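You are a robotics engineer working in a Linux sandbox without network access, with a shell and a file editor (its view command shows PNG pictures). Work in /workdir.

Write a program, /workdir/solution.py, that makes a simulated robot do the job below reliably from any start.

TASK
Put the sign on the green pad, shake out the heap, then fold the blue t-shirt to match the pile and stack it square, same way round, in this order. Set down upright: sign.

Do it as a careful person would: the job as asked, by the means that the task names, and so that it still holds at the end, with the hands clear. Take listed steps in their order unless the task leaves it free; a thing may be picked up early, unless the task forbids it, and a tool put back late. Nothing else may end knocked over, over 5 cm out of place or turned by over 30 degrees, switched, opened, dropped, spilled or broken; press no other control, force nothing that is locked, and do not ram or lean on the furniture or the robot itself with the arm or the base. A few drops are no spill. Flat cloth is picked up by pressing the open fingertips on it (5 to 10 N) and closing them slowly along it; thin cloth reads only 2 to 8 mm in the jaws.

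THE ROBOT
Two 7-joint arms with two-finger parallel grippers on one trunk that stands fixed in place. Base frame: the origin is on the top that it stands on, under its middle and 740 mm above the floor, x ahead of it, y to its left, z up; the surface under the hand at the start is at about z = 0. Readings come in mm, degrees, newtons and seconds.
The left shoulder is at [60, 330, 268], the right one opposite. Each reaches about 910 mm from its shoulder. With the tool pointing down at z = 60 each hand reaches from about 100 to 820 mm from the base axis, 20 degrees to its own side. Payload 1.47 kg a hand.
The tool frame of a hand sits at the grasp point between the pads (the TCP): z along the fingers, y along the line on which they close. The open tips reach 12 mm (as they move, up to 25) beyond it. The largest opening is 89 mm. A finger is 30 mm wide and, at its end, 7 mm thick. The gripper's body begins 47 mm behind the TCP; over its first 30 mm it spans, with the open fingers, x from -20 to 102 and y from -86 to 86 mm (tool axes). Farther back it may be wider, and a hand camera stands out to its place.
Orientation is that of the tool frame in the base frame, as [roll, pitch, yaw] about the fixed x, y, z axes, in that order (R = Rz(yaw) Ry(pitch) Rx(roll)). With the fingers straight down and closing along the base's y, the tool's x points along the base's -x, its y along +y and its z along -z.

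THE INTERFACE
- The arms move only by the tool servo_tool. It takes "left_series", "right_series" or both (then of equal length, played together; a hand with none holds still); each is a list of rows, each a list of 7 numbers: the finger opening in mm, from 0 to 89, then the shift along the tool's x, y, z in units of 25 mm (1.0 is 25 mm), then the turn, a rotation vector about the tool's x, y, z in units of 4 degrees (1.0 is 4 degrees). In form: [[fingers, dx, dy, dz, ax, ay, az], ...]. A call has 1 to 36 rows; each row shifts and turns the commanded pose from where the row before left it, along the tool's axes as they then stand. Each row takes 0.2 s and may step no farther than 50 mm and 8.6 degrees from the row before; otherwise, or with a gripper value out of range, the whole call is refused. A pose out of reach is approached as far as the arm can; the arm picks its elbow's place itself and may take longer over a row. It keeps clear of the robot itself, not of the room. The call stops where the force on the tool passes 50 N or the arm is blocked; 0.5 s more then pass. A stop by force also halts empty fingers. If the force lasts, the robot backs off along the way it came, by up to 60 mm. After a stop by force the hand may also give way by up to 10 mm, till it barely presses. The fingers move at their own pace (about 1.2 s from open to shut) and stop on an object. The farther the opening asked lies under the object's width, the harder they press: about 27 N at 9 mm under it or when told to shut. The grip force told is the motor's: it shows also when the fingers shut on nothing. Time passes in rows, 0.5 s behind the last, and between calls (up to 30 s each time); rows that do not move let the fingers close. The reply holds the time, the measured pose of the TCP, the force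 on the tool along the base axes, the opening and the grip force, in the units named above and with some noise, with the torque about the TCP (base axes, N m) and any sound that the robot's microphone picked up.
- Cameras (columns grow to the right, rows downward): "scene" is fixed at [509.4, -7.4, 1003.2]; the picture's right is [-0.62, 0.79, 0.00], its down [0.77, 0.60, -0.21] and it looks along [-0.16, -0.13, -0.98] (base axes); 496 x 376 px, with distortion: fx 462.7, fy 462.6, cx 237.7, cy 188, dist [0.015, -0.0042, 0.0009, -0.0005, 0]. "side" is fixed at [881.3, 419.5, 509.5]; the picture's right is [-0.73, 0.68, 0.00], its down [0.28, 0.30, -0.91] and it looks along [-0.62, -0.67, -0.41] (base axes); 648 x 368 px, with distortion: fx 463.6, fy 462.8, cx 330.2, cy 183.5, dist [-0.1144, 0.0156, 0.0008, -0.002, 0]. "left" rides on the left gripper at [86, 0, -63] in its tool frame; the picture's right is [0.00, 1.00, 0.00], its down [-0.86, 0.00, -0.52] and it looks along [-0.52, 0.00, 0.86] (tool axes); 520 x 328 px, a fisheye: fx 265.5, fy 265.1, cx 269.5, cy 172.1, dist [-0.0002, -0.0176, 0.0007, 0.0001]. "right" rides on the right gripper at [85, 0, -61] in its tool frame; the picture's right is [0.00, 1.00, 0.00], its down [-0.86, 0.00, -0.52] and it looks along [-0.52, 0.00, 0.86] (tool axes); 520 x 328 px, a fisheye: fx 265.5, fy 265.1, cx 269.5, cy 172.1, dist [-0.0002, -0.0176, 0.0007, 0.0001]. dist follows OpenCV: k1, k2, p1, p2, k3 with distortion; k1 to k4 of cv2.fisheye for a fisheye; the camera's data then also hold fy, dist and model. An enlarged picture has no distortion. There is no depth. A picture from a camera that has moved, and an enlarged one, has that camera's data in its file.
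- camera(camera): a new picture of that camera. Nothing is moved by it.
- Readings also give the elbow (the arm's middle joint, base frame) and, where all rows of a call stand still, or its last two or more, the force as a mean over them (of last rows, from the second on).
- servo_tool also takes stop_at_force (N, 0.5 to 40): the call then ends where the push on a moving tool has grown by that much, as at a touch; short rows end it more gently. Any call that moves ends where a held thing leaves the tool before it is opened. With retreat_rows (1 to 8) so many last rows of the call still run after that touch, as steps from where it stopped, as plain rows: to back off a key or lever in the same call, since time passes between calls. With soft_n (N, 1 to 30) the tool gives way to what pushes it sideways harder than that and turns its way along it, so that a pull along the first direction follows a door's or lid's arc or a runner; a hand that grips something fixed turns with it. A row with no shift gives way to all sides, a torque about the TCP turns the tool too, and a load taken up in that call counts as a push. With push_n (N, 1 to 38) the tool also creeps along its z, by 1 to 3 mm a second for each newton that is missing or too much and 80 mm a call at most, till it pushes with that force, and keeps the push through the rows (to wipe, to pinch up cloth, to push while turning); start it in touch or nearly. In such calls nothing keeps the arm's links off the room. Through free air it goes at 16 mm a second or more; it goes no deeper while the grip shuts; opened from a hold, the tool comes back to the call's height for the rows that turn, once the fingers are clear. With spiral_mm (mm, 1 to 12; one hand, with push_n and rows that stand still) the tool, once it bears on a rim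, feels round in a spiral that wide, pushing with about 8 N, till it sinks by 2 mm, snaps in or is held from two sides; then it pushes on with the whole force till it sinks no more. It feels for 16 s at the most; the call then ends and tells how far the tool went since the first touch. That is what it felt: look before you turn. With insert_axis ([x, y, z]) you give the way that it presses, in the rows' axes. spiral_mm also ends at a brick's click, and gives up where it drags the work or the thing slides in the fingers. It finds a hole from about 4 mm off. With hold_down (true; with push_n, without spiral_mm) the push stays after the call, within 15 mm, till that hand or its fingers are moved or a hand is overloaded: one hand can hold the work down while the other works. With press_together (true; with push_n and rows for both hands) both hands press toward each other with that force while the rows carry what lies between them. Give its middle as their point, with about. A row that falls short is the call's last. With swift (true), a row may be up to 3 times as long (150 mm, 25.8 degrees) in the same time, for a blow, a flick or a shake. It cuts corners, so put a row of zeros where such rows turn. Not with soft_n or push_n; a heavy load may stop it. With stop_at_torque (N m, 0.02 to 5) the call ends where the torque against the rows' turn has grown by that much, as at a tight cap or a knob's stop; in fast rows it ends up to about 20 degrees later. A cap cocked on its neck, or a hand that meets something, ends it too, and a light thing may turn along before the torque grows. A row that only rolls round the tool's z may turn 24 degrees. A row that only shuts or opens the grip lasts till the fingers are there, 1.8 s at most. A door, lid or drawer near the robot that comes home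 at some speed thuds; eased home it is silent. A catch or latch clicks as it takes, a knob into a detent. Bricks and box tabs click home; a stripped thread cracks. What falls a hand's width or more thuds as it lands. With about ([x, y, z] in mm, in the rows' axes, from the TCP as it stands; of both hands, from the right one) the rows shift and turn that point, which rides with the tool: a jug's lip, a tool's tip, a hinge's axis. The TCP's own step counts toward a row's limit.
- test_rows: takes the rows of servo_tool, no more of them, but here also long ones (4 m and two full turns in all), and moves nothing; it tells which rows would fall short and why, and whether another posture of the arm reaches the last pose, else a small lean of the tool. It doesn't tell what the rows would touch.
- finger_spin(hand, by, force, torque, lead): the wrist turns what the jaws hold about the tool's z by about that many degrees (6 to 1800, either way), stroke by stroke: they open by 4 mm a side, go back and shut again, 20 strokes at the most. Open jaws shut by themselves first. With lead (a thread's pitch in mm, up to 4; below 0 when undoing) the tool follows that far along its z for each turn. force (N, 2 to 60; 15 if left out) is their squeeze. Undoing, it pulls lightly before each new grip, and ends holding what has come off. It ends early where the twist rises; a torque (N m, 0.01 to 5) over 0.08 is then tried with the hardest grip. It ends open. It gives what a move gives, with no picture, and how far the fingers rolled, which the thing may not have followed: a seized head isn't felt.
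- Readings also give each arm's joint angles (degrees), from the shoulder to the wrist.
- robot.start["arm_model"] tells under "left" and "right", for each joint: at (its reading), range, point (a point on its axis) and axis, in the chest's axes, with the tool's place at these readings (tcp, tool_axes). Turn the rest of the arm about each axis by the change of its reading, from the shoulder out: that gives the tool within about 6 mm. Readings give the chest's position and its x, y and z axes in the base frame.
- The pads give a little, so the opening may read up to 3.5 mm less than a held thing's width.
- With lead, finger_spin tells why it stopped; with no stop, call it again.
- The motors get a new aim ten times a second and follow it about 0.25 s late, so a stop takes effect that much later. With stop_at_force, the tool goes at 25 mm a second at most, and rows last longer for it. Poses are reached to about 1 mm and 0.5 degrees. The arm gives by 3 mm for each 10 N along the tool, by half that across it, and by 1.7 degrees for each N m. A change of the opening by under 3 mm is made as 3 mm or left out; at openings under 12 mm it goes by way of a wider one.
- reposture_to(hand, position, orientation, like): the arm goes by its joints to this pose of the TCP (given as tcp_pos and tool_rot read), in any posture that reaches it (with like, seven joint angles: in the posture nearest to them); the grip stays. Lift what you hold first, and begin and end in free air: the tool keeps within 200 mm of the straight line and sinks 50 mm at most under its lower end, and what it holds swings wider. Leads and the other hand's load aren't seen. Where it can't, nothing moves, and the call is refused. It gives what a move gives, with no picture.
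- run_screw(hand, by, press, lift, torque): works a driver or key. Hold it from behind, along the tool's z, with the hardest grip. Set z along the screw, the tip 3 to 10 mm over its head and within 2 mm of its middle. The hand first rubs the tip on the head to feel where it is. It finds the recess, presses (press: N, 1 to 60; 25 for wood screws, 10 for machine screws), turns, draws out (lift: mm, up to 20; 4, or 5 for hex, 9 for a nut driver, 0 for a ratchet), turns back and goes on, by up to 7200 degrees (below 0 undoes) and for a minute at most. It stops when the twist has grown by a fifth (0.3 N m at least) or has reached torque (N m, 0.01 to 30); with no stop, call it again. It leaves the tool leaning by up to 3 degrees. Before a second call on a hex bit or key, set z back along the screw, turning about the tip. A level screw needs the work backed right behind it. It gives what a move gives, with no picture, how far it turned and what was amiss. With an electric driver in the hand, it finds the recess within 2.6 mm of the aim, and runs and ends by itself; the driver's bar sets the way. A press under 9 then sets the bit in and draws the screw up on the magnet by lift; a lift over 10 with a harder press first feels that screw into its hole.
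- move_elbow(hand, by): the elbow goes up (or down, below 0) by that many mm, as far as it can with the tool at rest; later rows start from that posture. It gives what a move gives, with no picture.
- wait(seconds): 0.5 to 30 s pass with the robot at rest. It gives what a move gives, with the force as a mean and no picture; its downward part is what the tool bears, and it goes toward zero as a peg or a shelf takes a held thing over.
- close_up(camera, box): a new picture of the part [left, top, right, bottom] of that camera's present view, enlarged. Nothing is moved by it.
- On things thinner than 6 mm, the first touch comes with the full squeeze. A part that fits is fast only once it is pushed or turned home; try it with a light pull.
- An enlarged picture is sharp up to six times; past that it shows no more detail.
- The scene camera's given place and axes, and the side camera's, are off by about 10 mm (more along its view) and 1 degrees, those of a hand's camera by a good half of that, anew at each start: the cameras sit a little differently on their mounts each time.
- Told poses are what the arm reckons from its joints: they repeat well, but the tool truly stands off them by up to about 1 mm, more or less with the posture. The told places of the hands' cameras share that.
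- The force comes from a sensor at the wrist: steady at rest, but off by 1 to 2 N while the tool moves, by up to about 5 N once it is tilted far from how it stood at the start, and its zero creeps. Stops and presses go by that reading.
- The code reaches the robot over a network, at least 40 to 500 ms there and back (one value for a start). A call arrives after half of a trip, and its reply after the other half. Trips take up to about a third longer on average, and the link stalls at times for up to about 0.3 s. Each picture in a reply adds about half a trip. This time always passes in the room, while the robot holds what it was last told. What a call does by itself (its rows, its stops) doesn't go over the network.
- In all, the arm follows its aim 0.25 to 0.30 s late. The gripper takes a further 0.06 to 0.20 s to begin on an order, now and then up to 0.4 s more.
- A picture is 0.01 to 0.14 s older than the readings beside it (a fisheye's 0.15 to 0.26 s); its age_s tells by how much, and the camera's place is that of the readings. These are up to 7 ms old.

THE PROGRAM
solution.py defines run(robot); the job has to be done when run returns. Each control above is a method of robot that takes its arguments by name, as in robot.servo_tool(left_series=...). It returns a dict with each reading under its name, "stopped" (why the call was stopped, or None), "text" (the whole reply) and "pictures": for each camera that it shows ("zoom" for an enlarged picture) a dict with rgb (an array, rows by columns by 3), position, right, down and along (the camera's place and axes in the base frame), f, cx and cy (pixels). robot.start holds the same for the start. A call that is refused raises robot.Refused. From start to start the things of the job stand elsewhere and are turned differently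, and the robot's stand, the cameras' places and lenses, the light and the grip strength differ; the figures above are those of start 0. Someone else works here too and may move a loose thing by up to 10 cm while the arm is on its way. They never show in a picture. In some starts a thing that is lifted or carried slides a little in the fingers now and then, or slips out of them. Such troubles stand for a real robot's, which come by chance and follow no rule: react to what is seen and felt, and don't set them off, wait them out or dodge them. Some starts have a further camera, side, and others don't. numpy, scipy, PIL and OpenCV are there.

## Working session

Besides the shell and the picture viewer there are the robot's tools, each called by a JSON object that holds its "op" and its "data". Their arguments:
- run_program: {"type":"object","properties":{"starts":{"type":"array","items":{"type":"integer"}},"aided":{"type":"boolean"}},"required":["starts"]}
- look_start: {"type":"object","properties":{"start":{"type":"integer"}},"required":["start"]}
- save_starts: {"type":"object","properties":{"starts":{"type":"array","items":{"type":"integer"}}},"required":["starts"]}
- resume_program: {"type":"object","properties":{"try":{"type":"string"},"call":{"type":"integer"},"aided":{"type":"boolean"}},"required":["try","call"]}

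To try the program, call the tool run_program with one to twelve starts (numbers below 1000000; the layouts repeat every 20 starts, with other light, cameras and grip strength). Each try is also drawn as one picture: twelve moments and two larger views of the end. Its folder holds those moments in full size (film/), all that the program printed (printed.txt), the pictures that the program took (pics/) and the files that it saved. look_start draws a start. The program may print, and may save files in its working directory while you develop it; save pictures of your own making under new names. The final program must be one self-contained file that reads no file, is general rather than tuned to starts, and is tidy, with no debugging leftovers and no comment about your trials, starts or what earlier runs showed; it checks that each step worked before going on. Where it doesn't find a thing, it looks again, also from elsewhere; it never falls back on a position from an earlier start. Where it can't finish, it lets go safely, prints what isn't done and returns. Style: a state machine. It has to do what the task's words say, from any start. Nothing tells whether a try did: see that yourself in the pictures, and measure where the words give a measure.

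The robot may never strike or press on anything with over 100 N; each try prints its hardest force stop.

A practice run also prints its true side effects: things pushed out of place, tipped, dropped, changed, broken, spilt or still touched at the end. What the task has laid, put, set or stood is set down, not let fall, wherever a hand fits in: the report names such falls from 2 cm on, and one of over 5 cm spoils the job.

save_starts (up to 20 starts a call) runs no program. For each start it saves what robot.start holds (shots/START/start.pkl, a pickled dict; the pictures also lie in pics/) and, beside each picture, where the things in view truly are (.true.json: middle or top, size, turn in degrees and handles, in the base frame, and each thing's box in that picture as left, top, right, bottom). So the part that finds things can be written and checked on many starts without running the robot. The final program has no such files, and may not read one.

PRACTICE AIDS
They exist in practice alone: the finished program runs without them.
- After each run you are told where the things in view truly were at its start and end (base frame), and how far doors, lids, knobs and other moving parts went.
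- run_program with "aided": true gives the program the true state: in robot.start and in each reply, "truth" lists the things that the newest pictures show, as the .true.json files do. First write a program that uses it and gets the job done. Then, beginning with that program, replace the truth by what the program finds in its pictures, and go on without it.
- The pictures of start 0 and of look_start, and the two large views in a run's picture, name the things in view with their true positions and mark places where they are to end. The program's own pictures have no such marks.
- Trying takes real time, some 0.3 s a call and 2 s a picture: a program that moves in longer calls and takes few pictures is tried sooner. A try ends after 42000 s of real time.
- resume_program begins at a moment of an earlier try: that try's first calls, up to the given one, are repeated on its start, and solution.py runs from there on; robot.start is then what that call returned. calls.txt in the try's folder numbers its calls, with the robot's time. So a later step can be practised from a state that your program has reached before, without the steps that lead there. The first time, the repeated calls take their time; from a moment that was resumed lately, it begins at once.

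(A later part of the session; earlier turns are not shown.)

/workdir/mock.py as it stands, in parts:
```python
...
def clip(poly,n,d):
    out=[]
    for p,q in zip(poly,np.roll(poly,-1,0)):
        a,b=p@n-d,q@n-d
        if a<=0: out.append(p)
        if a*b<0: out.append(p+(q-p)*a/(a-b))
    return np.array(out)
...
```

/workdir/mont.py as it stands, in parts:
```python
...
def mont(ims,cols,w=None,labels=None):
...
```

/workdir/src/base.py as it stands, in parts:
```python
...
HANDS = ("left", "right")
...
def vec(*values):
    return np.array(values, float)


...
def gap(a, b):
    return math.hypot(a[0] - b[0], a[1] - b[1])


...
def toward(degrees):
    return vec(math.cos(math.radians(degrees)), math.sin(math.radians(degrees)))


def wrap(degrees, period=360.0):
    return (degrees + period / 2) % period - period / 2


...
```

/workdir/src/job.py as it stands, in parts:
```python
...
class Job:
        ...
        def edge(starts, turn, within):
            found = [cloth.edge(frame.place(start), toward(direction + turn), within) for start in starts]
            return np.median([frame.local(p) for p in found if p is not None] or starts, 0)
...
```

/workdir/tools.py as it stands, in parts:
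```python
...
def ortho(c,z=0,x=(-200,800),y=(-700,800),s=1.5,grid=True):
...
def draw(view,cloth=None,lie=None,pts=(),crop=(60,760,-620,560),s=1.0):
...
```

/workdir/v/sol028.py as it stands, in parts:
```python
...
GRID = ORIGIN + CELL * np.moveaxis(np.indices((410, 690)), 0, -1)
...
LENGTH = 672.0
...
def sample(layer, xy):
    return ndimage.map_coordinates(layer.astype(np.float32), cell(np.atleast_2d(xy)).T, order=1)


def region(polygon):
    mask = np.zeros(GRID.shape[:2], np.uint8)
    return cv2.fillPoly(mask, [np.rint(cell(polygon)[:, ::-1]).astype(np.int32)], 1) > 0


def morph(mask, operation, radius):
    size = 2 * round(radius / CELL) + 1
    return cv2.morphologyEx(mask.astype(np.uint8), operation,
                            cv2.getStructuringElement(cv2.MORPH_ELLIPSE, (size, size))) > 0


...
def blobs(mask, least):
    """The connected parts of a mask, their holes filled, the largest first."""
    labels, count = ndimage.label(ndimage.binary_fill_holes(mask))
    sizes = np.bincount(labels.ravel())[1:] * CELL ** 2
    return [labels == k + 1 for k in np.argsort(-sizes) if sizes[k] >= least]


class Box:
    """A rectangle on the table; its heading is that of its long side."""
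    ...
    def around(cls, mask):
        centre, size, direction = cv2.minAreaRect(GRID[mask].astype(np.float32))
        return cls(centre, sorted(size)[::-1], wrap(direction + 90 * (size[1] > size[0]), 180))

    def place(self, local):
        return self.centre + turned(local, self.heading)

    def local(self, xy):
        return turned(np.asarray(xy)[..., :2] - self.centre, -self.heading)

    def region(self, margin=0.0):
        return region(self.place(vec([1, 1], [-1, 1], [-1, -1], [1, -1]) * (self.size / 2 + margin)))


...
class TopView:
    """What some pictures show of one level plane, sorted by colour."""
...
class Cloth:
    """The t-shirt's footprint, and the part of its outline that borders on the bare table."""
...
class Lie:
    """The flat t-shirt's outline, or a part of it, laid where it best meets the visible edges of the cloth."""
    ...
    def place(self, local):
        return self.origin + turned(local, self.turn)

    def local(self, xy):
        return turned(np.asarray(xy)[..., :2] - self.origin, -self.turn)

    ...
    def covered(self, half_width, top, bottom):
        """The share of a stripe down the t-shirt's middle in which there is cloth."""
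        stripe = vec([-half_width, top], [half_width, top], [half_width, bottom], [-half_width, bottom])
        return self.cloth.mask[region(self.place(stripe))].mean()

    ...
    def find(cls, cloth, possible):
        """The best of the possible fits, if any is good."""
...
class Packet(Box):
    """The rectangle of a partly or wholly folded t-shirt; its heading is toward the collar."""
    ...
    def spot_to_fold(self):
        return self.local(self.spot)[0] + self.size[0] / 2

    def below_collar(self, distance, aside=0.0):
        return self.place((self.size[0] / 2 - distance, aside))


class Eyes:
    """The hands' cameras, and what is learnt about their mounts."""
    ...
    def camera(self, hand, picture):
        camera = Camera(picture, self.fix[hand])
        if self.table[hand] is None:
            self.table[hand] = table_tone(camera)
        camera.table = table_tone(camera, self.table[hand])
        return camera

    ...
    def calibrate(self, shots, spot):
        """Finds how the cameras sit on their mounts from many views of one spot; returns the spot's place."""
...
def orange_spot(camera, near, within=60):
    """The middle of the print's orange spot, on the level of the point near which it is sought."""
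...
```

```bash
cd /workdir; cat src/see.py
```

```text
# The top view: a grid over the table.
CELL = 2.0
ORIGIN = vec(-20, -760)
GRID = ORIGIN + CELL * np.moveaxis(np.indices((410, 690)), 0, -1)

# The things. The flat t-shirt's frame has x across it, toward the wearer's left when it lies face up,
# and y from the hem toward the collar, where it is zero.
SIGN_SIZE = vec(80, 26, 40)
PAD_SIZE, PAD_TOP = vec(130, 56), 6.0
LENGTH = 672.0
HALF_OUTLINE = vec([0, -17], [45, -12], [74, 1], [92, -14], [143, -35], [200, -59], [363, -168], [293, -288],
                   [240, -281], [235, -LENGTH])
SHOULDER_LINE, SLEEVE_END, HEM_CORNER = HALF_OUTLINE[2:7], HALF_OUTLINE[6], HALF_OUTLINE[-1]
SPOT = vec(0, -236)
OUTLINE = np.vstack([HALF_OUTLINE[::-1], HALF_OUTLINE[1:] * [-1, 1]])
PRINT_AREA = vec([-75, -150], [75, -150], [75, -325], [-75, -325])


def cell(xy):
    return (np.asarray(xy, float)[..., :2] - ORIGIN) / CELL


def sample(layer, xy):
    return ndimage.map_coordinates(layer.astype(np.float32), cell(np.atleast_2d(xy)).T, order=1)


def region(polygon):
    mask = np.zeros(GRID.shape[:2], np.uint8)
    return cv2.fillPoly(mask, [np.rint(cell(polygon)[:, ::-1]).astype(np.int32)], 1) > 0


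def morph(mask, operation, radius):
    size = 2 * round(radius / CELL) + 1
    return cv2.morphologyEx(mask.astype(np.uint8), operation,
                            cv2.getStructuringElement(cv2.MORPH_ELLIPSE, (size, size))) > 0


def area(mask):
    return mask.sum() * CELL ** 2


def blobs(mask, least):
    """The connected parts of a mask, their holes filled, the largest first."""
    labels, count = ndimage.label(ndimage.binary_fill_holes(mask))
    sizes = np.bincount(labels.ravel())[1:] * CELL ** 2
    return [labels == k + 1 for k in np.argsort(-sizes) if sizes[k] >= least]


class Box:
    """A rectangle on the table; its heading is that of its long side."""

    def __init__(self, centre, size, direction):
        self.centre, self.size, self.heading = np.asarray(centre, float), np.asarray(size, float), direction

    @classmethod
    def around(cls, mask):
        centre, size, direction = cv2.minAreaRect(GRID[mask].astype(np.float32))
        return cls(centre, sorted(size)[::-1], wrap(direction + 90 * (size[1] > size[0]), 180))

    def place(self, local):
        return self.centre + turned(local, self.heading)

    def local(self, xy):
        return turned(np.asarray(xy)[..., :2] - self.centre, -self.heading)

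    def region(self, margin=0.0):
        return region(self.place(vec([1, 1], [-1, 1], [-1, -1], [1, -1]) * (self.size / 2 + margin)))


def tones(rgb):
    """Blueness, greenness and brightness, as logarithms."""
    r, g, b = np.moveaxis(np.log(np.maximum(rgb, 0) + 4), -1, 0)
    return np.stack([b - r, g - r, (r + g + b) / 3], -1)


def resample(camera, points):
    pixels = camera.project(points).astype(np.float32)
    rgb = cv2.GaussianBlur(camera.rgb.astype(np.float32), (0, 0), 0.6)
    inside = ((pixels > 1) & (pixels < vec(*rgb.shape[1::-1]) - 2)).all(-1)
    return cv2.remap(rgb, pixels[..., 0], pixels[..., 1], cv2.INTER_CUBIC), inside


def level(xy, z):
    return np.concatenate([xy, np.full(xy.shape[:-1] + (1,), z)], -1)


def table_tone(camera, known=None):
    """The tones of the bare table in a picture; all colours are judged against them."""
    rgb, inside = resample(camera, level(GRID[70:330:2, ::2], 0.0))
    t = tones(rgb)[inside]
    if known is None:
        return np.median(t[t[:, 0] < np.percentile(t[:, 0], 50)], 0)
    t = t[(np.abs(t[:, :2] - known[:2]) < [0.22, 0.1]).all(1)]
    return np.median(t, 0) if len(t) > 300 else known


class TopView:
    """What some pictures show of one level plane, sorted by colour."""

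    def __init__(self, cameras, z):
        points = level(GRID, z)
        best, tone = np.zeros(GRID.shape[:2]), np.zeros(points.shape)
        for camera in cameras:
            rgb, inside = resample(camera, points)
            t = tones(rgb) - camera.table
            fingers = morph(morph((t[..., 2] < -1.15) & (t[..., 0] < 0.7), cv2.MORPH_OPEN, 8), cv2.MORPH_DILATE, 8)
            worth = inside * np.where(fingers, 1e-3, 1.0) * (camera.pos[2] - z) ** 2 / \
                np.linalg.norm(points - camera.pos, axis=-1) ** 3
            tone[worth > best] = t[worth > best]
            best = np.maximum(best, worth)
        blue, green, bright = np.moveaxis(tone, -1, 0)
        self.tone = tone  # dev
        self.bare = (best > 0) & (np.abs(blue) < 0.3) & (np.abs(green) < 0.16) & (bright > -1.2)
        core = morph((blue > 0.8) & (blue - green > 0.46), cv2.MORPH_OPEN, 4)
        self.blue = morph(core, cv2.MORPH_DILATE, 4) & (blue > 0.55)
        self.red = (green < -0.38) & (green < blue / 2 - 0.25)
        self.green = morph((green > 0.26) & (green > blue / 2 + 0.02) & (bright > -1.2), cv2.MORPH_OPEN, 6)
        self.orange = (blue < -0.4) & (green > blue / 2)
        self.pale = (best > 0) & (blue < 0.8) & (bright > -0.45)


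def edge_points(mask, step=8.0):
    """Evenly spaced points of a mask's outline, with their outward normals."""
    contours, _ = cv2.findContours(mask.astype(np.uint8), cv2.RETR_EXTERNAL, cv2.CHAIN_APPROX_NONE)
    line = ORIGIN + CELL * max(contours, key=len)[:, 0, ::-1]
    points, normals = along_outline(ndimage.gaussian_filter1d(line, 1.5, axis=0, mode="wrap"), step)
    return points + normals * CELL / 2, normals


def along_outline(polygon, step):
    line = np.vstack([polygon, polygon[:1]])
    run = np.append(0, np.cumsum(np.linalg.norm(np.diff(line, axis=0), axis=1)))
    at = np.arange(0, run[-1], step)
    points, ahead, behind = (np.stack([np.interp((at + d) % run[-1], run, line[:, i]) for i in (0, 1)], -1)
                             for d in (0, 6, -6))
    sense = np.sign(np.sum(line[:-1, 0] * line[1:, 1] - line[1:, 0] * line[:-1, 1]))
    normals = turned(ahead - behind, -90) * sense
    return points, normals / np.maximum(np.linalg.norm(normals, axis=1, keepdims=True), 1e-9)


MODEL, MODEL_NORMALS = along_outline(OUTLINE, 8.0)


class Cloth:
    """The t-shirt's footprint, and the part of its outline that borders on the bare table."""

    def __init__(self, view, mask):
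        self.mask = mask
        inner = morph(mask, cv2.MORPH_ERODE, 10)
        self.ink = view.pale & inner
        self.spot = next((GRID[spot].mean(0) for spot in blobs(view.orange & inner, 400)), None)
        self.outline, normals = edge_points(mask)
        self.free = sample(view.bare, self.outline + 8 * normals) > 0.5
        self.outward = normals
        self.points, self.normals = self.outline[self.free], normals[self.free]

    def edge(self, start, direction, within=60.0):
        """Where a line from inside the cloth leaves it, looking that far to either side of start."""
        line = start + np.arange(-within, within, 1.0)[:, None] * direction
        inside = sample(self.mask, line) > 0.5
        leaves = np.flatnonzero(inside[:-1] & ~inside[1:])
        return line[min(leaves, key=lambda k: abs(k - within))] if len(leaves) else None

    def grab(self, tip):
        """A place just inside a point of the outline, and the way from there into the cloth."""
        inward = unit(GRID[self.mask & (np.linalg.norm(GRID - tip, axis=-1) < 55)].mean(0) - tip)
        return tip + 22 * inward, inward

    def corner(self, near, outward):
        """The grab at the corner that points a given way near a place."""
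        return self.grab(max(self.outline, key=lambda p: p @ outward - 3 * max(gap(p, near) - 60, 0)))

    def tips(self):
        """Grabs at the points that stick out of the footprint, the most marked first."""
        depth = ndimage.distance_transform_edt(self.mask) * CELL
        core = GRID[depth >= min(70.0, 0.7 * depth.max())]
        out, nearest = spatial.cKDTree(core).query(self.outline)
        peaks = np.flatnonzero(out == ndimage.maximum_filter1d(out, 15, mode="wrap"))
        return [self.grab(self.outline[k]) for k in sorted(peaks, key=lambda k: -out[k])]


class Lie:
    """The flat t-shirt's outline, or a part of it, laid where it best meets the visible edges of the cloth."""

    def __init__(self, cloth, origin, turn, part=1.0, spot_weight=3.0):
        self.cloth, self.origin, self.turn = cloth, np.array(origin, float), float(turn)
        tree = spatial.cKDTree(np.hstack([cloth.points, 25 * cloth.normals]))
        for tolerance in (26, 20, 15, 12, 12):
            points, normals = self.place(MODEL), turned(MODEL_NORMALS, self.turn)
            distance, k = tree.query(np.hstack([points, 25 * normals]))
            goals, weight = cloth.points[k], np.maximum(1 - (distance / tolerance) ** 2, 0) * part
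            if cloth.spot is not None:
                points, goals = np.vstack([points] + [self.place(SPOT)] * 2), np.vstack([goals] + [cloth.spot] * 2)
                normals = np.vstack([normals, np.eye(2)])
                weight = np.append(weight, [spot_weight * max(self.spot_match(), 0)] * 2)
            pivot = np.average(points, 0, weight + 1e-6)
            slope = np.column_stack([normals, np.sum(turned(points - pivot, 90) * normals, 1) / 200]) * weight[:, None]
            miss = np.sum((goals - points) * normals, 1) * weight
            move = np.linalg.solve(slope.T @ slope + 0.3 * np.eye(3), slope.T @ miss)
            self.origin = pivot + move[:2] + turned(self.origin - pivot, math.degrees(move[2] / 200))
            self.turn = wrap(self.turn + math.degrees(move[2] / 200))
        distance, _ = tree.query(np.hstack([self.place(MODEL), 25 * turned(MODEL_NORMALS, self.turn)]))
        self.met = distance < 18
        self.stray = area(cloth.mask & ~morph(region(self.place(OUTLINE)), cv2.MORPH_DILATE, 14))
        self.face_up = area(cloth.ink & region(self.place(PRINT_AREA))) > 500
        self.score = 8 * np.maximum(1 - (distance / 20) ** 2, 0).sum() - self.stray / 60 + 150 * self.spot_match()

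    def place(self, local):
        return self.origin + turned(local, self.turn)

    def local(self, xy):
        return turned(np.asarray(xy)[..., :2] - self.origin, -self.turn)

    def spot_match(self):
        return 0.0 if self.cloth.spot is None else max(1 - (gap(self.place(SPOT), self.cloth.spot) / 60) ** 2, -1)

    def shows(self, local, radius):
        """The share of the outline near a point of the flat t-shirt that is seen where it should be."""
        return self.met[np.linalg.norm(MODEL - local, axis=1) < radius].mean()

    def covered(self, half_width, top, bottom):
        """The share of a stripe down the t-shirt's middle in which there is cloth."""
        stripe = vec([-half_width, top], [half_width, top], [half_width, bottom], [-half_width, bottom])
        return self.cloth.mask[region(self.place(stripe))].mean()

    def at_shoulders(self):
        """The fit of the shoulders alone, since cloth shears."""
        return Lie(self.cloth, self.origin, self.turn, MODEL[:, 1] > -110, 0.5)

    @classmethod
    def find(cls, cloth, possible):
        """The best of the possible fits, if any is good."""
        if len(cloth.points) < 20:
            return None
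        middle = cloth.points.mean(0)
        votes = np.zeros((90, 120, 120), np.float32)
        pivot = vec(0, -LENGTH / 2)
        for k in range(90):
            i, j = np.nonzero(turned(MODEL_NORMALS, 4 * k) @ cloth.normals.T > 0.96)
            bins = np.rint((cloth.points[j] - turned(MODEL[i] - pivot, 4 * k) - middle) / 8 + 60).astype(int)
            bins = bins[((bins >= 0) & (bins < 120)).all(1)]
            np.add.at(votes[k], (bins[:, 0], bins[:, 1]), 1)
        votes = ndimage.gaussian_filter(votes, (0.5, 1, 1), mode="wrap")
        peaks = np.argwhere((votes == ndimage.maximum_filter(votes, (5, 7, 7), mode="wrap")) & (votes > 0))
        peaks = sorted(peaks, key=lambda p: -votes[tuple(p)])[:24]
        seeds = [(middle + (p[1:] - 60) * 8 - turned(pivot, 4 * p[0]), 4 * p[0]) for p in peaks]
        if cloth.spot is not None:
            seeds += [(cloth.spot - turned(SPOT, turn), turn) for turn in range(-12, 61, 6)]
        lies = [cls(cloth, *seed) for seed in seeds]
        say("   best score", max([round(l.score) for l in lies if possible(l)], default=None))  # dev
        return max((lie for lie in lies if lie.score > 600 and possible(lie)), key=lambda lie: lie.score, default=None)


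class Packet(Box):
    """The rectangle of a partly or wholly folded t-shirt; its heading is toward the collar."""

    def __init__(self, cloth, direction):
        for _ in range(3):
            points, normals = turned(cloth.outline, -direction), turned(cloth.outward, -direction)
            sides = [points[normals[:, 1] * side > 0.9] for side in (1, -1)]
            direction += math.degrees(np.mean([np.polyfit(*side.T, 1)[0] for side in sides if len(side) > 5] or 0))
        left, right = (np.median(side[:, 1]) for side in sides)
        top, bottom = points[:, 0].max(), np.median(points[normals[:, 0] < -0.9, 0])
        super().__init__(turned([top + bottom, left + right], direction) / 2, (top - bottom, left - right), direction)
        self.excess = (np.abs(self.local(cloth.outline)) - self.size / 2).max()
        self.spot = cloth.spot

    def measures(self, size, tolerance, excess):
        return (np.abs(self.size - size) < tolerance).all() and self.excess < excess

    def shows_print(self, distance):
        """Whether the print's spot lies in the middle and that far below the collar."""
        return self.spot is not None and gap(self.spot, self.below_collar(distance)) < 20

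    def spot_to_fold(self):
        return self.local(self.spot)[0] + self.size[0] / 2

    def below_collar(self, distance, aside=0.0):
        return self.place((self.size[0] / 2 - distance, aside))


class Eyes:
    """The hands' cameras, and what is learnt about their mounts."""

    def __init__(self, arms):
        self.arms = arms
        self.fix = {h: np.zeros(6) for h in HANDS}
        self.table = {h: None for h in HANDS}
        self.mount = {}
        for h in HANDS:
            camera, r = Camera(arms.robot.start["pictures"][h]), arms.axes(h)
            self.mount[h] = (r.T @ (camera.pos - arms.aim[h][:3]), camera.axes @ r)

    def camera(self, hand, picture):
        camera = Camera(picture, self.fix[hand])
        if self.table[hand] is None:
            self.table[hand] = table_tone(camera)
        camera.table = table_tone(camera, self.table[hand])
        return camera

    def look(self, hand):
        return self.camera(hand, self.arms.robot.camera(camera=hand)["pictures"][hand])

    def look_from(self, leg):
        self.arms.go({**leg, "step": 110}, {"rows": 2})
        return [self.look(h) for h in HANDS if h in leg]

    def over(self, hand, xy, z=520.0):
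        """A pose from which the camera looks down on a place, clear of the fingers."""
        lean = np.clip((gap(xy, SHOULDER[hand]) - 170) / 8, 8, 24)
        beyond = (z + 105) * math.tan(math.radians(24 - lean)) - toward(lean) @ [86, -88]
        return reach(hand, np.asarray(xy[:2]) + toward(radial(hand, xy)) * beyond, z, lean=lean)

    def aimed(self, hand, place, twist, target, aside):
        """The pose at a place that shows a target at a given offset from the picture's middle."""
        offset, axes = self.mount[hand]

        def miss(lean):
            r = tool_axes(pose(place, place[2], twist, lean))
            return axes @ r.T @ unit(target - place - r @ offset) - unit([*aside, 1])
        return pose(place, place[2], twist, optimize.least_squares(miss, toward(twist) * 30).x)

    def calibrate(self, shots, spot):
        """Finds how the cameras sit on their mounts from many views of one spot; returns the spot's place."""
        seen = [(h, camera.picture, camera.project(found)) for h, camera in shots
                for found in [orange_spot(camera, spot)] if found is not None]
        spread = np.tile(vec(0.5, 0.5, 0.5, 4, 4, 4), 2)

        def misses(x):
            fix = dict(zip(HANDS, x[3:].reshape(2, 6)))
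            return np.concatenate([x[3:] / spread] + [(Camera(picture, fix[h]).project(x[:3]) - pixel) / 0.5
                                                      for h, picture, pixel in seen])
        if len(seen) < 6:
            return None
        x = optimize.least_squares(misses, np.append(spot, np.zeros(12)), loss="soft_l1", f_scale=3).x
        self.fix = dict(zip(HANDS, x[3:].reshape(2, 6)))
        say("calib", len(seen), x.round(2).tolist(), np.abs(misses(x)[12:]).max() * .5, np.std(misses(x)[12:]) * .5)  # dev
        return x[:3]


def orange_spot(camera, near, within=60):
    """The middle of the print's orange spot, on the level of the point near which it is sought."""
    patch = near[:2] + np.moveaxis(np.indices((2 * within + 1,) * 2), 0, -1) - within
    rgb, inside = resample(camera, level(patch, near[2]))
    t = tones(rgb) - camera.table
    labels, count = ndimage.label(inside & (t[..., 0] < 0.1))
    warm = rgb[..., 0] - rgb[..., 2]
    for k in 1 + np.argsort(-np.bincount(labels.ravel())[1:]):
        spot = labels == k
        halo = ndimage.binary_dilation(spot, iterations=7)
        rim = ndimage.binary_dilation(halo, iterations=3) & ~halo
        if 150 < spot.sum() < 2000 and inside[rim].all() and (t[rim, 0] > 0.6).mean() > 0.85:
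            weight = np.clip((warm[halo] - np.median(warm[rim])) / (warm[spot].max() - np.median(warm[rim])), 0.25, 0.75)
            return np.append(np.average(patch[halo], 0, weight - 0.25), near[2])
    return None
```

```bash
cd /workdir; cat runs/028_start104/pics/091_right.json; echo; sed -n '/^class Camera/,/^class /p' src/base.py | head -50; sed -n '/def line_grabs/,/^$/p' src/job.py; cat mont.py
```

```text
{"position": [380.5, -42.0, 633.3], "right": [0.6722, -0.7403, 0.0004], "down": [-0.7342, -0.6666, 0.1292], "along": [-0.0953, -0.0872, -0.9916], "f": 265.5, "cx": 269.5, "cy": 172.1, "fy": 265.1, "dist": [-0.0002, -0.0176, 0.0007, 0.0001], "model": "fisheye", "age_s": 0.205}
class Camera:
    """A picture and its lens; fix is a small turn (degrees) and shift of the camera along its own axes."""

    def __init__(self, picture, fix=np.zeros(6)):
        self.picture = picture
        self.rgb = np.asarray(picture["rgb"])
        axes = np.array([picture["right"], picture["down"], picture["along"]], float)
        self.pos = np.array(picture["position"], float) + fix[3:] @ axes
        self.axes = Rotation.from_rotvec(fix[:3], degrees=True).as_matrix() @ axes
        self.f = vec(picture["f"], picture.get("fy", picture["f"]))
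        self.c = vec(picture["cx"], picture["cy"])
        self.dist = np.array(picture.get("dist", np.zeros(5)), float)
        self.fisheye = picture.get("model") == "fisheye"

    def project(self, points):
        q = (np.asarray(points, float) - self.pos) @ self.axes.T
        k = self.dist
        if self.fisheye:
            r = np.hypot(q[..., 0], q[..., 1]) + 1e-9
            t = np.minimum(np.arctan2(r, q[..., 2]), 1.6)
            s = t * np.polyval([k[3], k[2], k[1], k[0], 1], t * t) / r
            x, y = q[..., 0] * s, q[..., 1] * s
        else:
            u, v = (q[..., i] / np.maximum(q[..., 2], 1e-3) for i in (0, 1))
            r2 = np.minimum(u * u + v * v, 1.6)
            g = np.polyval([k[4], k[1], k[0], 1], r2)
            x = u * g + 2 * k[2] * u * v + k[3] * (r2 + 2 * u * u)
            y = v * g + k[2] * (r2 + 2 * v * v) + 2 * k[3] * u * v
        return np.stack([x, y], -1) * self.f + self.c

    def line_grabs(self, **places):
        """Poses at the ends of a line along the t-shirt, with the fingers shutting across it."""
        if not all(within_reach(h, xy) for h, xy in places.items()):
            return None
        turn = self.lie.turn
        return {h: on_table(h, xy, twist_for(h, xy, turn) if h == "right" else turn - 90) for h, xy in places.items()}

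import cv2,numpy as np,sys
def mont(ims,cols,w=None,labels=None):
    ims=[cv2.imread(i) if isinstance(i,str) else i for i in ims]
    if w is None: w=max(i.shape[1] for i in ims)
    ims=[cv2.resize(i,(w,int(i.shape[0]*w/i.shape[1])),interpolation=cv2.INTER_AREA if i.shape[1]>w else cv2.INTER_CUBIC) for i in ims]
    h=max(i.shape[0] for i in ims)
    rows=(len(ims)+cols-1)//cols
    o=np.zeros((rows*h,cols*w,3),np.uint8)
    for k,i in enumerate(ims):
        if i.ndim==2: i=cv2.cvtColor(i,cv2.COLOR_GRAY2BGR)
        i=i.copy()
        if labels: cv2.putText(i,str(labels[k]),(4,16),0,0.5,(0,255,255),2)
        o[k//cols*h:k//cols*h+i.shape[0],k%cols*w:k%cols*w+w]=i
    return o
if __name__=='__main__':
    import os
    out,cols,w=sys.argv[1],int(sys.argv[2]),int(sys.argv[3])
    f=sys.argv[4:]
    cv2.imwrite(out,mont(f,cols,w,[os.path.basename(x)[:-4] for x in f]))
```

```bash
cd /workdir; cat > clean.py <<'E'
from tools import *
say=lambda *a,**k:None
import tools; tools.say=say
class Run:
    def __init__(s,name):
        s.name=name; s.dir=f'/workdir/runs/{name}/pics/'
        s.files=[os.path.basename(f)[:-4] for f in sorted(glob.glob(s.dir+'*.png')) if not os.path.basename(f).startswith('000')]
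        e=s.eyes=Eyes.__new__(Eyes); e.fix={h:np.zeros(6) for h in HANDS}; e.table={h:None for h in HANDS}
        shots=[(f.split('_')[1],s.cam(f)) for f in s.files[:12]]
        s.pile_top=40.; s.find_pile([c for _,c in shots[:2]])
        spot=orange_spot(shots[1][1],np.append(s.pile.centre,40.),130)
        spot=e.calibrate(shots,spot); s.pile_top=spot[2]; s.spot=spot
        cs=[s.cam(f) for f in s.files[12:14]]; s.find_pile(cs[1:])
        table=blobs(morph(TopView(cs,0).bare,cv2.MORPH_OPEN,10),0)[0]
        s.far_edge=np.percentile([GRID[table[:,k],k,0].max() for k in np.flatnonzero(table.sum(0)>200)],20)
    def find_pile(s,cameras):
        blue=morph(TopView(cameras,s.pile_top-6).blue,cv2.MORPH_OPEN,12)
        s.pile=min([Box.around(m) for m in blobs(blue,6e4)],key=lambda b:b.centre[1])
    def cam(s,f):
        p=json.load(open(s.dir+f+'.json')); p['rgb']=cv2.imread(s.dir+f+'.png')[...,::-1]
        return s.eyes.camera(f.split('_')[1],p)
    def cloth(s,*fs,z=4):
        view=TopView([s.cam(f) for f in fs],z); on=GRID[...,0]<s.far_edge; view.bare&=on
        return view,Cloth(view,blobs(view.blue&on&~s.pile.region(25),5000)[0])
E
cat > t30.py <<'E'
from clean import *
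ims=[]
for n in sys.argv[2:]:
    r=Run(f'{sys.argv[1]}_start{n}'); c=r.cam(r.files[-3]); pile=r.pile
    view=TopView([c],r.pile_top+22)
    m=[m for m in blobs(morph(view.blue,cv2.MORPH_OPEN,4),6e4) if sample(m,pile.centre)[0]][0]
    p=Packet(Cloth(view,m),pile.heading+180)
    v,cl=r.cloth(*r.files[-7:-5][:0] or [f for f in r.files[-7:-4] ][-3:][1:3] if 0 else r.files[-6:-4],z=10); t=Packet(cl,-90.)
    print(n,'pile',pile.centre.round(),pile.size.round(),round(pile.heading,1),'| table',t.size.round(),round(t.excess),round(t.spot_to_fold()),'| stack',pile.local(p.centre).round(),p.size.round(),round(wrap(p.heading-pile.heading-180),1),round(p.excess),'spot',pile.local(p.spot).round(),'fold',round(pile.local(p.spot)[0]+t.spot_to_fold()-pile.size[0]/2))
    x,y=np.rint(pile.centre).astype(int); s=0.75
    im=ortho(c,r.pile_top+18,(x-225,x+225),(y-190,y+190),s,False)
    P=lambda q:(int((y+190-q[1])/s),int((x+225-q[0])/s))
    cv2.polylines(im,[np.array([P(q) for q in pile.place(vec([1,1],[-1,1],[-1,-1],[1,-1])*pile.size/2)])],True,(0,255,255),1)
    ims.append(im)
cv2.imwrite('v/a.jpg',mont(ims,3,None,sys.argv[2:]))
E
python3 t30.py 028 101 102 105 107 108
```

```text
101 pile [ 380. -426.] [364. 288.] 0.0 | table [376. 268.] 3 146 | stack [-4.  4.] [374. 278.] 1.0 7 spot [21. 10.] fold -15
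102 pile [ 380. -426.] [364. 288.] 0.0 | table [378. 270.] 5 143 | stack [-1.  2.] [374. 281.] -0.7 9 spot [30.  3.] fold -9
105 pile [ 381. -424.] [362. 288.] 0.0 | table [379. 271.] 2 148 | stack [-5.  3.] [374. 279.] 0.8 5 spot [21.  6.] fold -12
107 pile [ 387. -420.] [362. 288.] 0.0 | table [382. 274.] 11 152 | stack [-3.  3.] [378. 280.] -0.3 6 spot [24.  3.] fold -5
108 pile [ 390. -414.] [364. 288.] 0.0 | table [378. 266.] 5 144 | stack [-1.  1.] [373. 276.] -0.3 9 spot [31.  3.] fold -7
```

View /workdir/v/a.jpg

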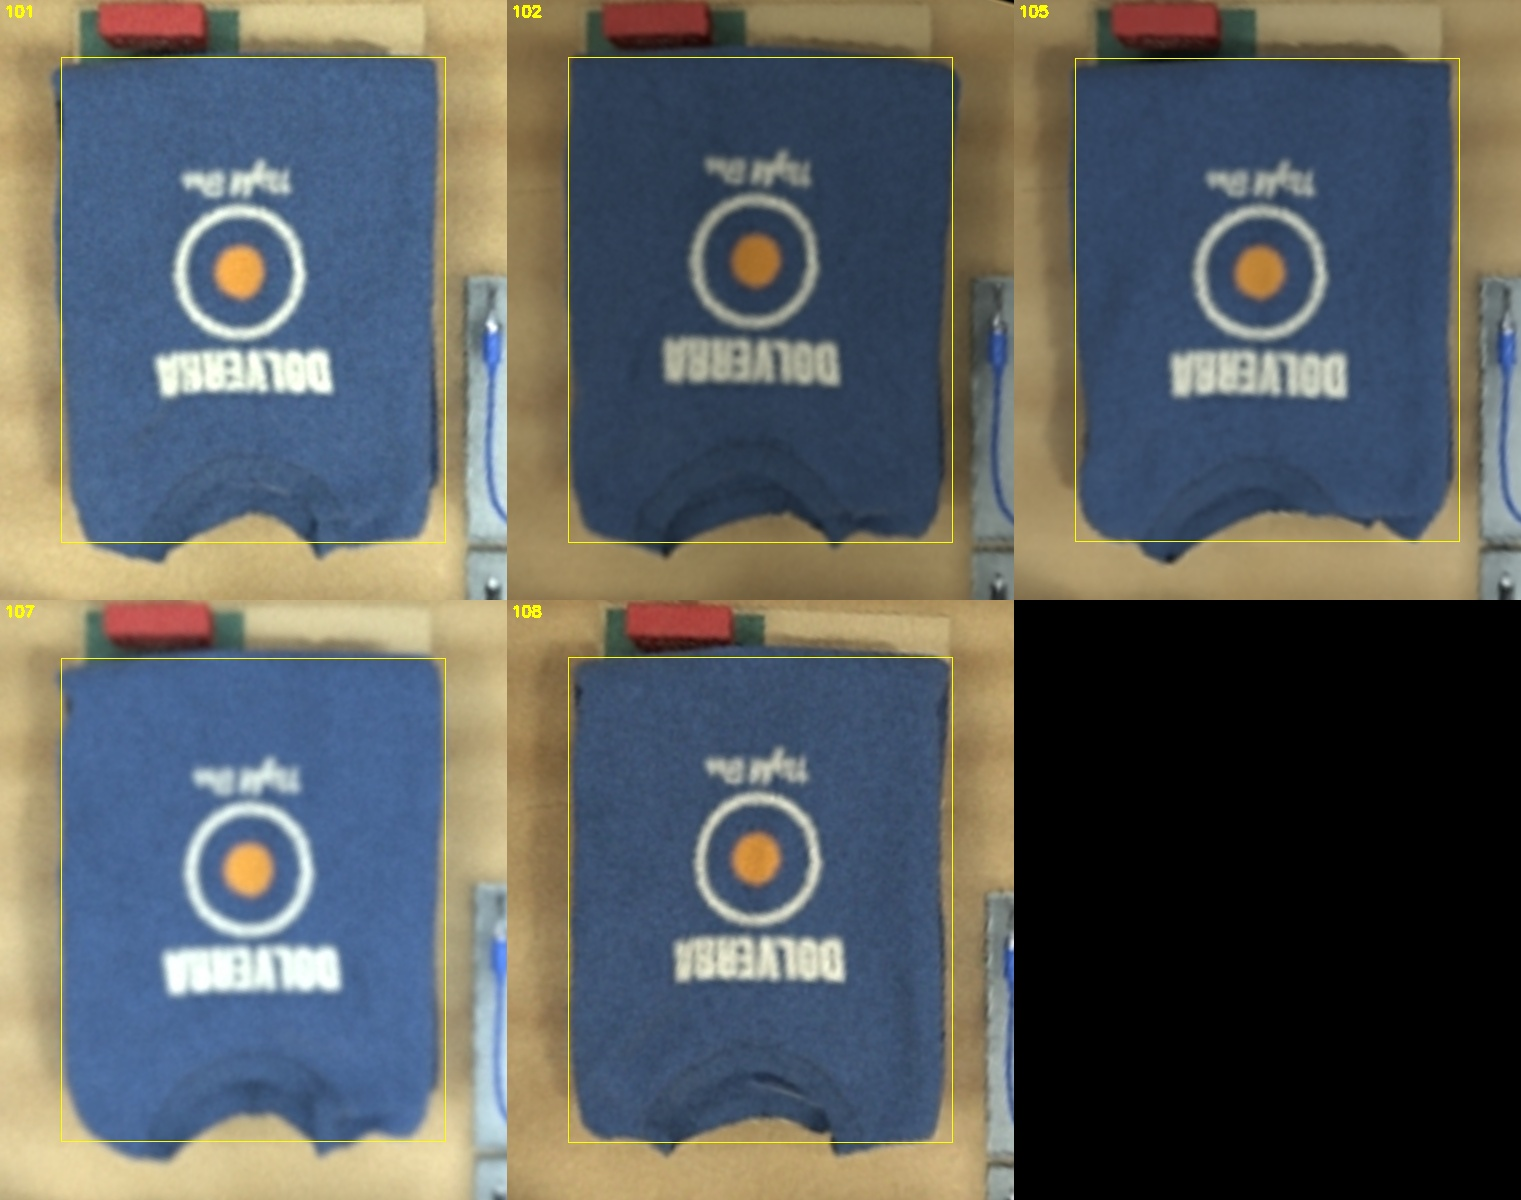

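```bash
cd /workdir; cat > t31.py <<'E'
from clean import *
ims=[]
for n in sys.argv[2:]:
    r=Run(f'{sys.argv[1]}_start{n}')
    for fs in ((r.files[-10:-8] if 0 else None),):
        pairs=[(a,b) for a,b in zip(r.files,r.files[1:]) if a.endswith('left') and b.endswith('right') and int(b[:3])==int(a[:3])+1 and int(a[:3])>60]
        for a,b in pairs[:2]:
            view,cl=r.cloth(a,b); lie=Lie.find(cl,lambda l:abs(l.turn)<15)
            if lie and not lie.face_up:
                e=[cl.edge(lie.place((-132,y)),-toward(lie.turn),100) for y in np.linspace(-90,-630,13)]
                e=np.array([lie.local(x) for x in e if x is not None])
                print(n,a,round(lie.score),round(lie.turn,1),lie.origin.round(),(-e[:,0]).round().astype(int).tolist(),np.polyval(np.polyfit(e[:,1],-e[:,0],1),[-60,-LENGTH]).round(), 'far',round(r.far_edge))
            ims.append(draw(view,cl,lie,crop=(100,740,-330,560),s=1.1))
cv2.imwrite('v/a.jpg',mont(ims,4,None))
E
python3 t31.py 028 101 102 104 105 107 108
python3 - <<'E'
import cv2
from mont import mont
ims=[cv2.imread(f'/workdir/runs/028_start{n}/film.png')[600:1000] for n in (101,102,105,107,108)]
ims=[cv2.resize(i[130:380,80:330],None,fx=1.6,fy=1.6,interpolation=cv2.INTER_CUBIC) for i in ims]
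ims+=[cv2.imread(sorted(__import__('glob').glob(f'/workdir/runs/028_start{n}/pics/*_right.png'))[-1])[:,60:460] for n in (101,102,105,107,108)]
cv2.imwrite('/workdir/v/b.jpg',mont(ims,5,400))
E
```

```text
101 091_left 1176 -0.2 [329. 439.] [133, 130, 126, 126, 126, 128, 126, 125, 125, 125, 127, 131, 137] [127. 129.] far 660
102 091_left 1208 1.2 [321. 445.] [132, 129, 128, 126, 127, 128, 129, 130, 131, 134, 137, 140, 141] [125. 139.] far 658
104 090_left 1126 -2.6 [355. 437.] [165, 155, 147, 141, 136, 129, 127, 125, 125, 127, 127, 131, 138] [152. 120.] far 658
105 091_left 1241 0.5 [334. 443.] [139, 136, 134, 133, 133, 132, 134, 132, 133, 133, 138, 140, 138] [134. 136.] far 660
107 089_left 1217 1.0 [325. 450.] [133, 130, 129, 128, 128, 127, 128, 129, 130, 132, 133, 138, 139] [127. 135.] far 660
108 091_left 1197 0.0 [327. 450.] [136, 132, 130, 128, 128, 128, 126, 126, 126, 126, 124, 126, 136] [131. 126.] far 658
```

View /workdir/v/a.jpg

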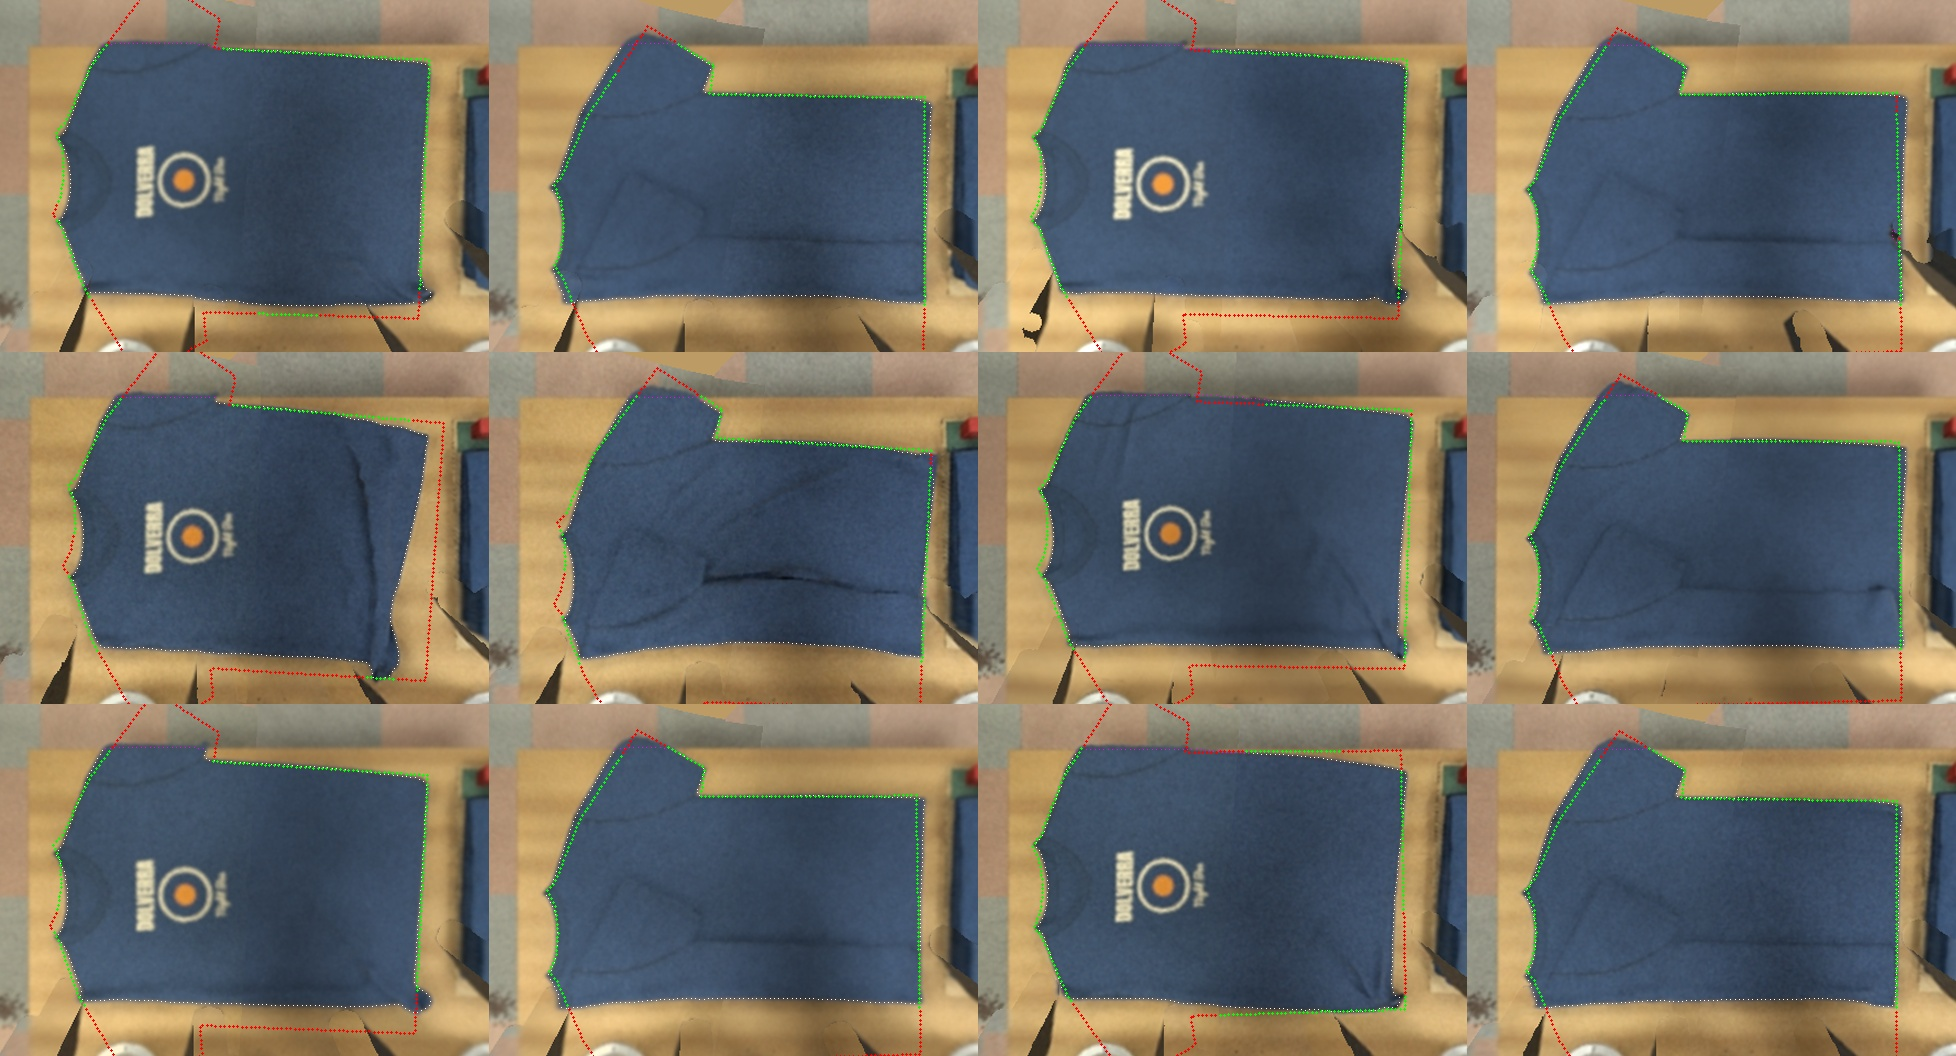

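View /workdir/v/b.jpg

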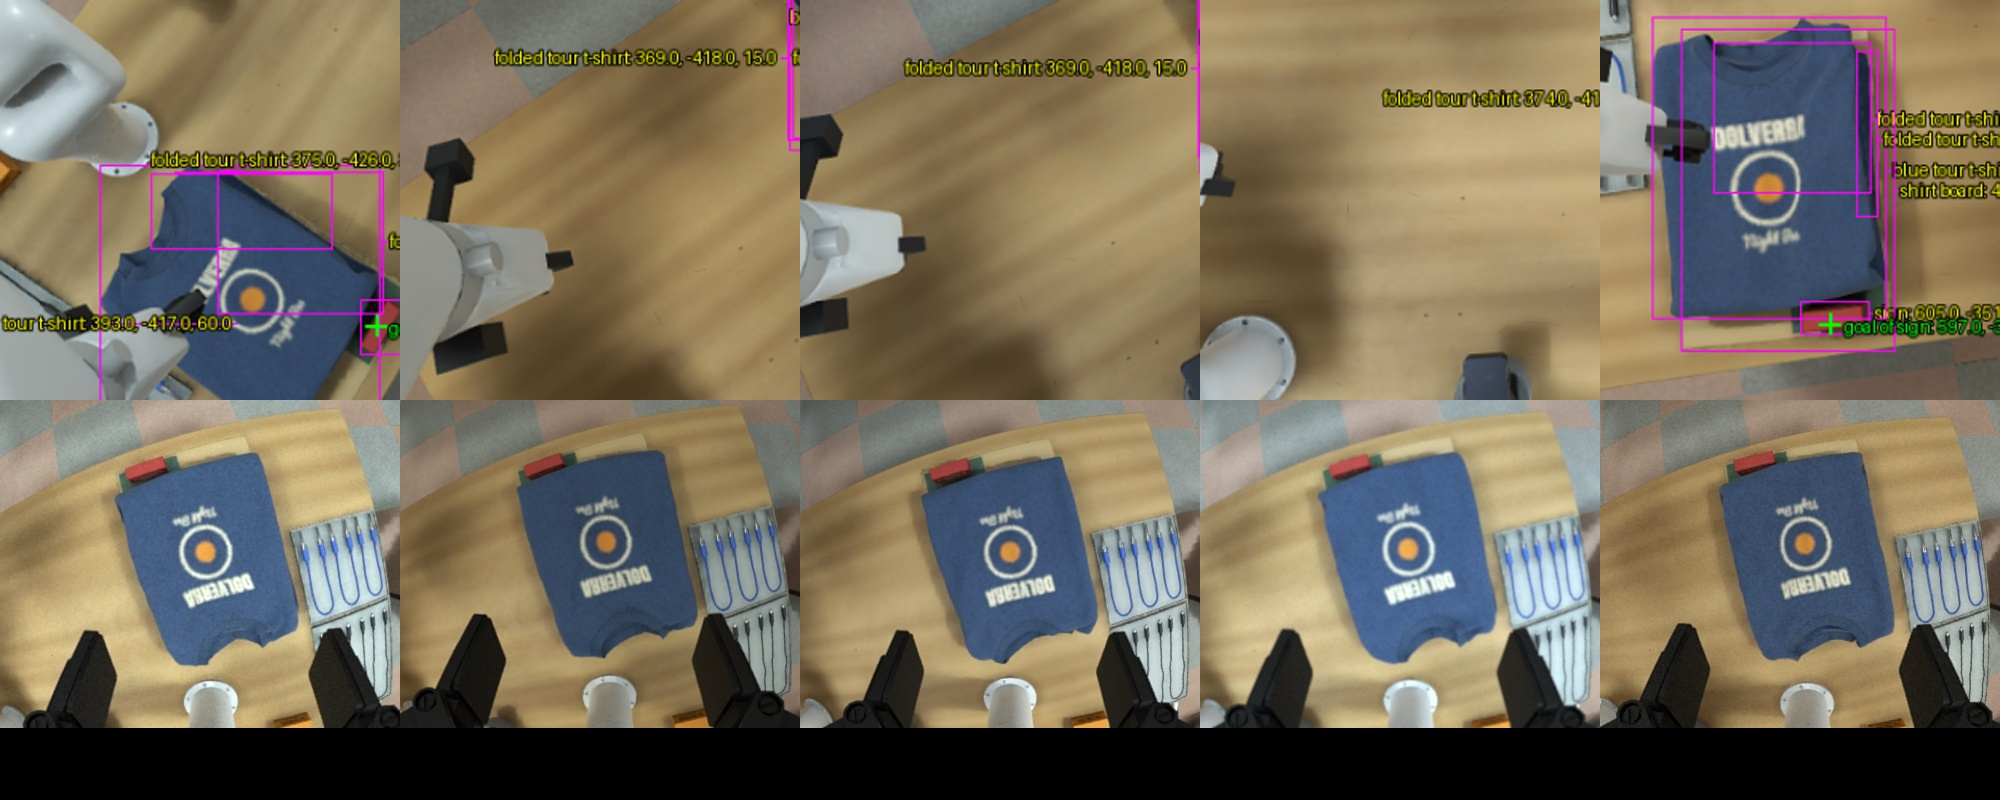

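```bash
cd /workdir; cat > t32.py <<'E'
from clean import *
ims=[]
def hem(cl,lie):
    e=[cl.edge(lie.place((x,-LENGTH)),-toward(lie.turn+90),110) for x in (-130,-65,0,65,130,190)]
    return [None if p is None else int(lie.local(p)[1]+LENGTH) for p in e]
for name in [f'028_start{n}' for n in (101,102,104,105,107,108)]+[f'027_start{n}' for n in (0,3,6,13,17,18)]:
    try: r=Run(name)
    except Exception as e: print(name,e); continue
    pairs=[(a,b) for a,b in zip(r.files,r.files[1:]) if a.endswith('left') and b.endswith('right') and int(b[:3])==int(a[:3])+1 and int(a[:3])>60]
    for a,b in pairs[:3 if '104' in name else 2]:
        view,cl=r.cloth(a,b); lie=Lie.find(cl,lambda l:abs(l.turn)<20)
        if lie and lie.face_up: print(name,a,'up',round(lie.score),hem(cl,lie),round(lie.covered(110,-45,-610),3),round(lie.covered(110,-560,-645),3))
        elif lie:
            e=[cl.edge(lie.place((-132,y)),-toward(lie.turn),100) for y in np.linspace(-90,-630,13)]
            e=np.array([lie.local(x) for x in e if x is not None])
            print('      ',a,round(lie.score),(-e[:,0]).round().astype(int).tolist(),np.polyval(np.polyfit(e[:,1],-e[:,0],1),[-60,-LENGTH]).round())
    if name.startswith('028') and '104' not in name:
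        for (a,b),z in ((pairs[2],6),(pairs[3],6),(pairs[-1],12)):
            view,cl=r.cloth(a,b,z=z); p=Packet(cl,90. if z<10 else -90.); x,y=p.below_collar(60)
            best=max((r.cam(a),r.cam(b)),key=lambda c:-gap(c.pos,(x,y)))
            ims.append(ortho(best,z,(int(x)-170,int(x)+170),(int(y)-110,int(y)+110),0.9,False))
ims=[np.clip(i.astype(float)*1.5,0,255).astype(np.uint8) for i in ims]
cv2.imwrite('v/a.jpg',mont([ims[3*k+j] for j in range(3) for k in range(5)],5,None))
E
python3 t32.py
```

```text
028_start101 081_left up 1320 [4, 5, 6, 4, 1, 0] 1.0 1.0
       091_left 1176 [133, 130, 126, 126, 126, 128, 126, 125, 125, 125, 127, 131, 137] [127. 129.]
028_start102 079_left up 1294 [12, 0, 3, 2, 0, 0] 1.0 1.0
       091_left 1208 [132, 129, 128, 126, 127, 128, 129, 130, 131, 134, 137, 140, 141] [125. 139.]
028_start104 080_left up 819 [72, 64, 51, 42, 32, 30] 0.997 0.704
       090_left 1126 [165, 155, 147, 141, 136, 129, 127, 125, 125, 127, 127, 131, 138] [152. 120.]
       095_left 1120 [167, 159, 148, 142, 138, 132, 127, 125, 125, 127, 126, 130, 136] [155. 118.]
028_start105 080_left up 1128 [15, 15, 13, 9, 4, 0] 1.0 1.0
       091_left 1241 [139, 136, 134, 133, 133, 132, 134, 132, 133, 133, 138, 140, 138] [134. 136.]
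028_start107 079_left up 1257 [6, 5, 3, 2, 1, 0] 1.0 1.0
       089_left 1217 [133, 130, 129, 128, 128, 127, 128, 129, 130, 132, 133, 138, 139] [127. 135.]
028_start108 080_left up 1204 [22, 19, 12, 5, -3, -8] 1.0 1.0
       091_left 1197 [136, 132, 130, 128, 128, 128, 126, 126, 126, 126, 124, 126, 136] [131. 126.]
027_start0 079_left up 1357 [1, 4, 4, 1, 3, 1] 1.0 1.0
       091_left 1160 [135, 132, 128, 128, 127, 127, 128, 128, 130, 132, 135, 137, 138] [128. 135.]
027_start3 078_left up 1401 [-2, 0, -3, -5, -3, -2] 1.0 1.0
       089_left 1245 [131, 129, 128, 127, 126, 124, 125, 126, 128, 129, 130, 133, 139] [126. 132.]
027_start6 080_left up 1366 [15, 5, 2, 0, -6, -8] 1.0 1.0
       091_left 1171 [133, 130, 129, 127, 128, 127, 128, 129, 130, 133, 134, 137, 142] [126. 136.]
027_start13 079_left up 1451 [5, 2, 1, -1, -3, -4] 1.0 1.0
       090_left 1208 [128, 124, 122, 120, 119, 123, 123, 123, 125, 124, 126, 128, 130] [122. 127.]
027_start17 080_left up 1160 [17, 13, 8, 2, -4, -6] 1.0 1.0
       091_left 1097 [145, 140, 135, 132, 132, 130, 130, 130, 129, 131, 135, 139, 140] [136. 133.]
027_start18 080_left up 1731 [1, 3, 2, 3, -1, -2] 1.0 1.0
       090_left 1225 [138, 133, 130, 128, 128, 128, 130, 130, 130, 133, 137, 141, 145] [128. 138.]
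```

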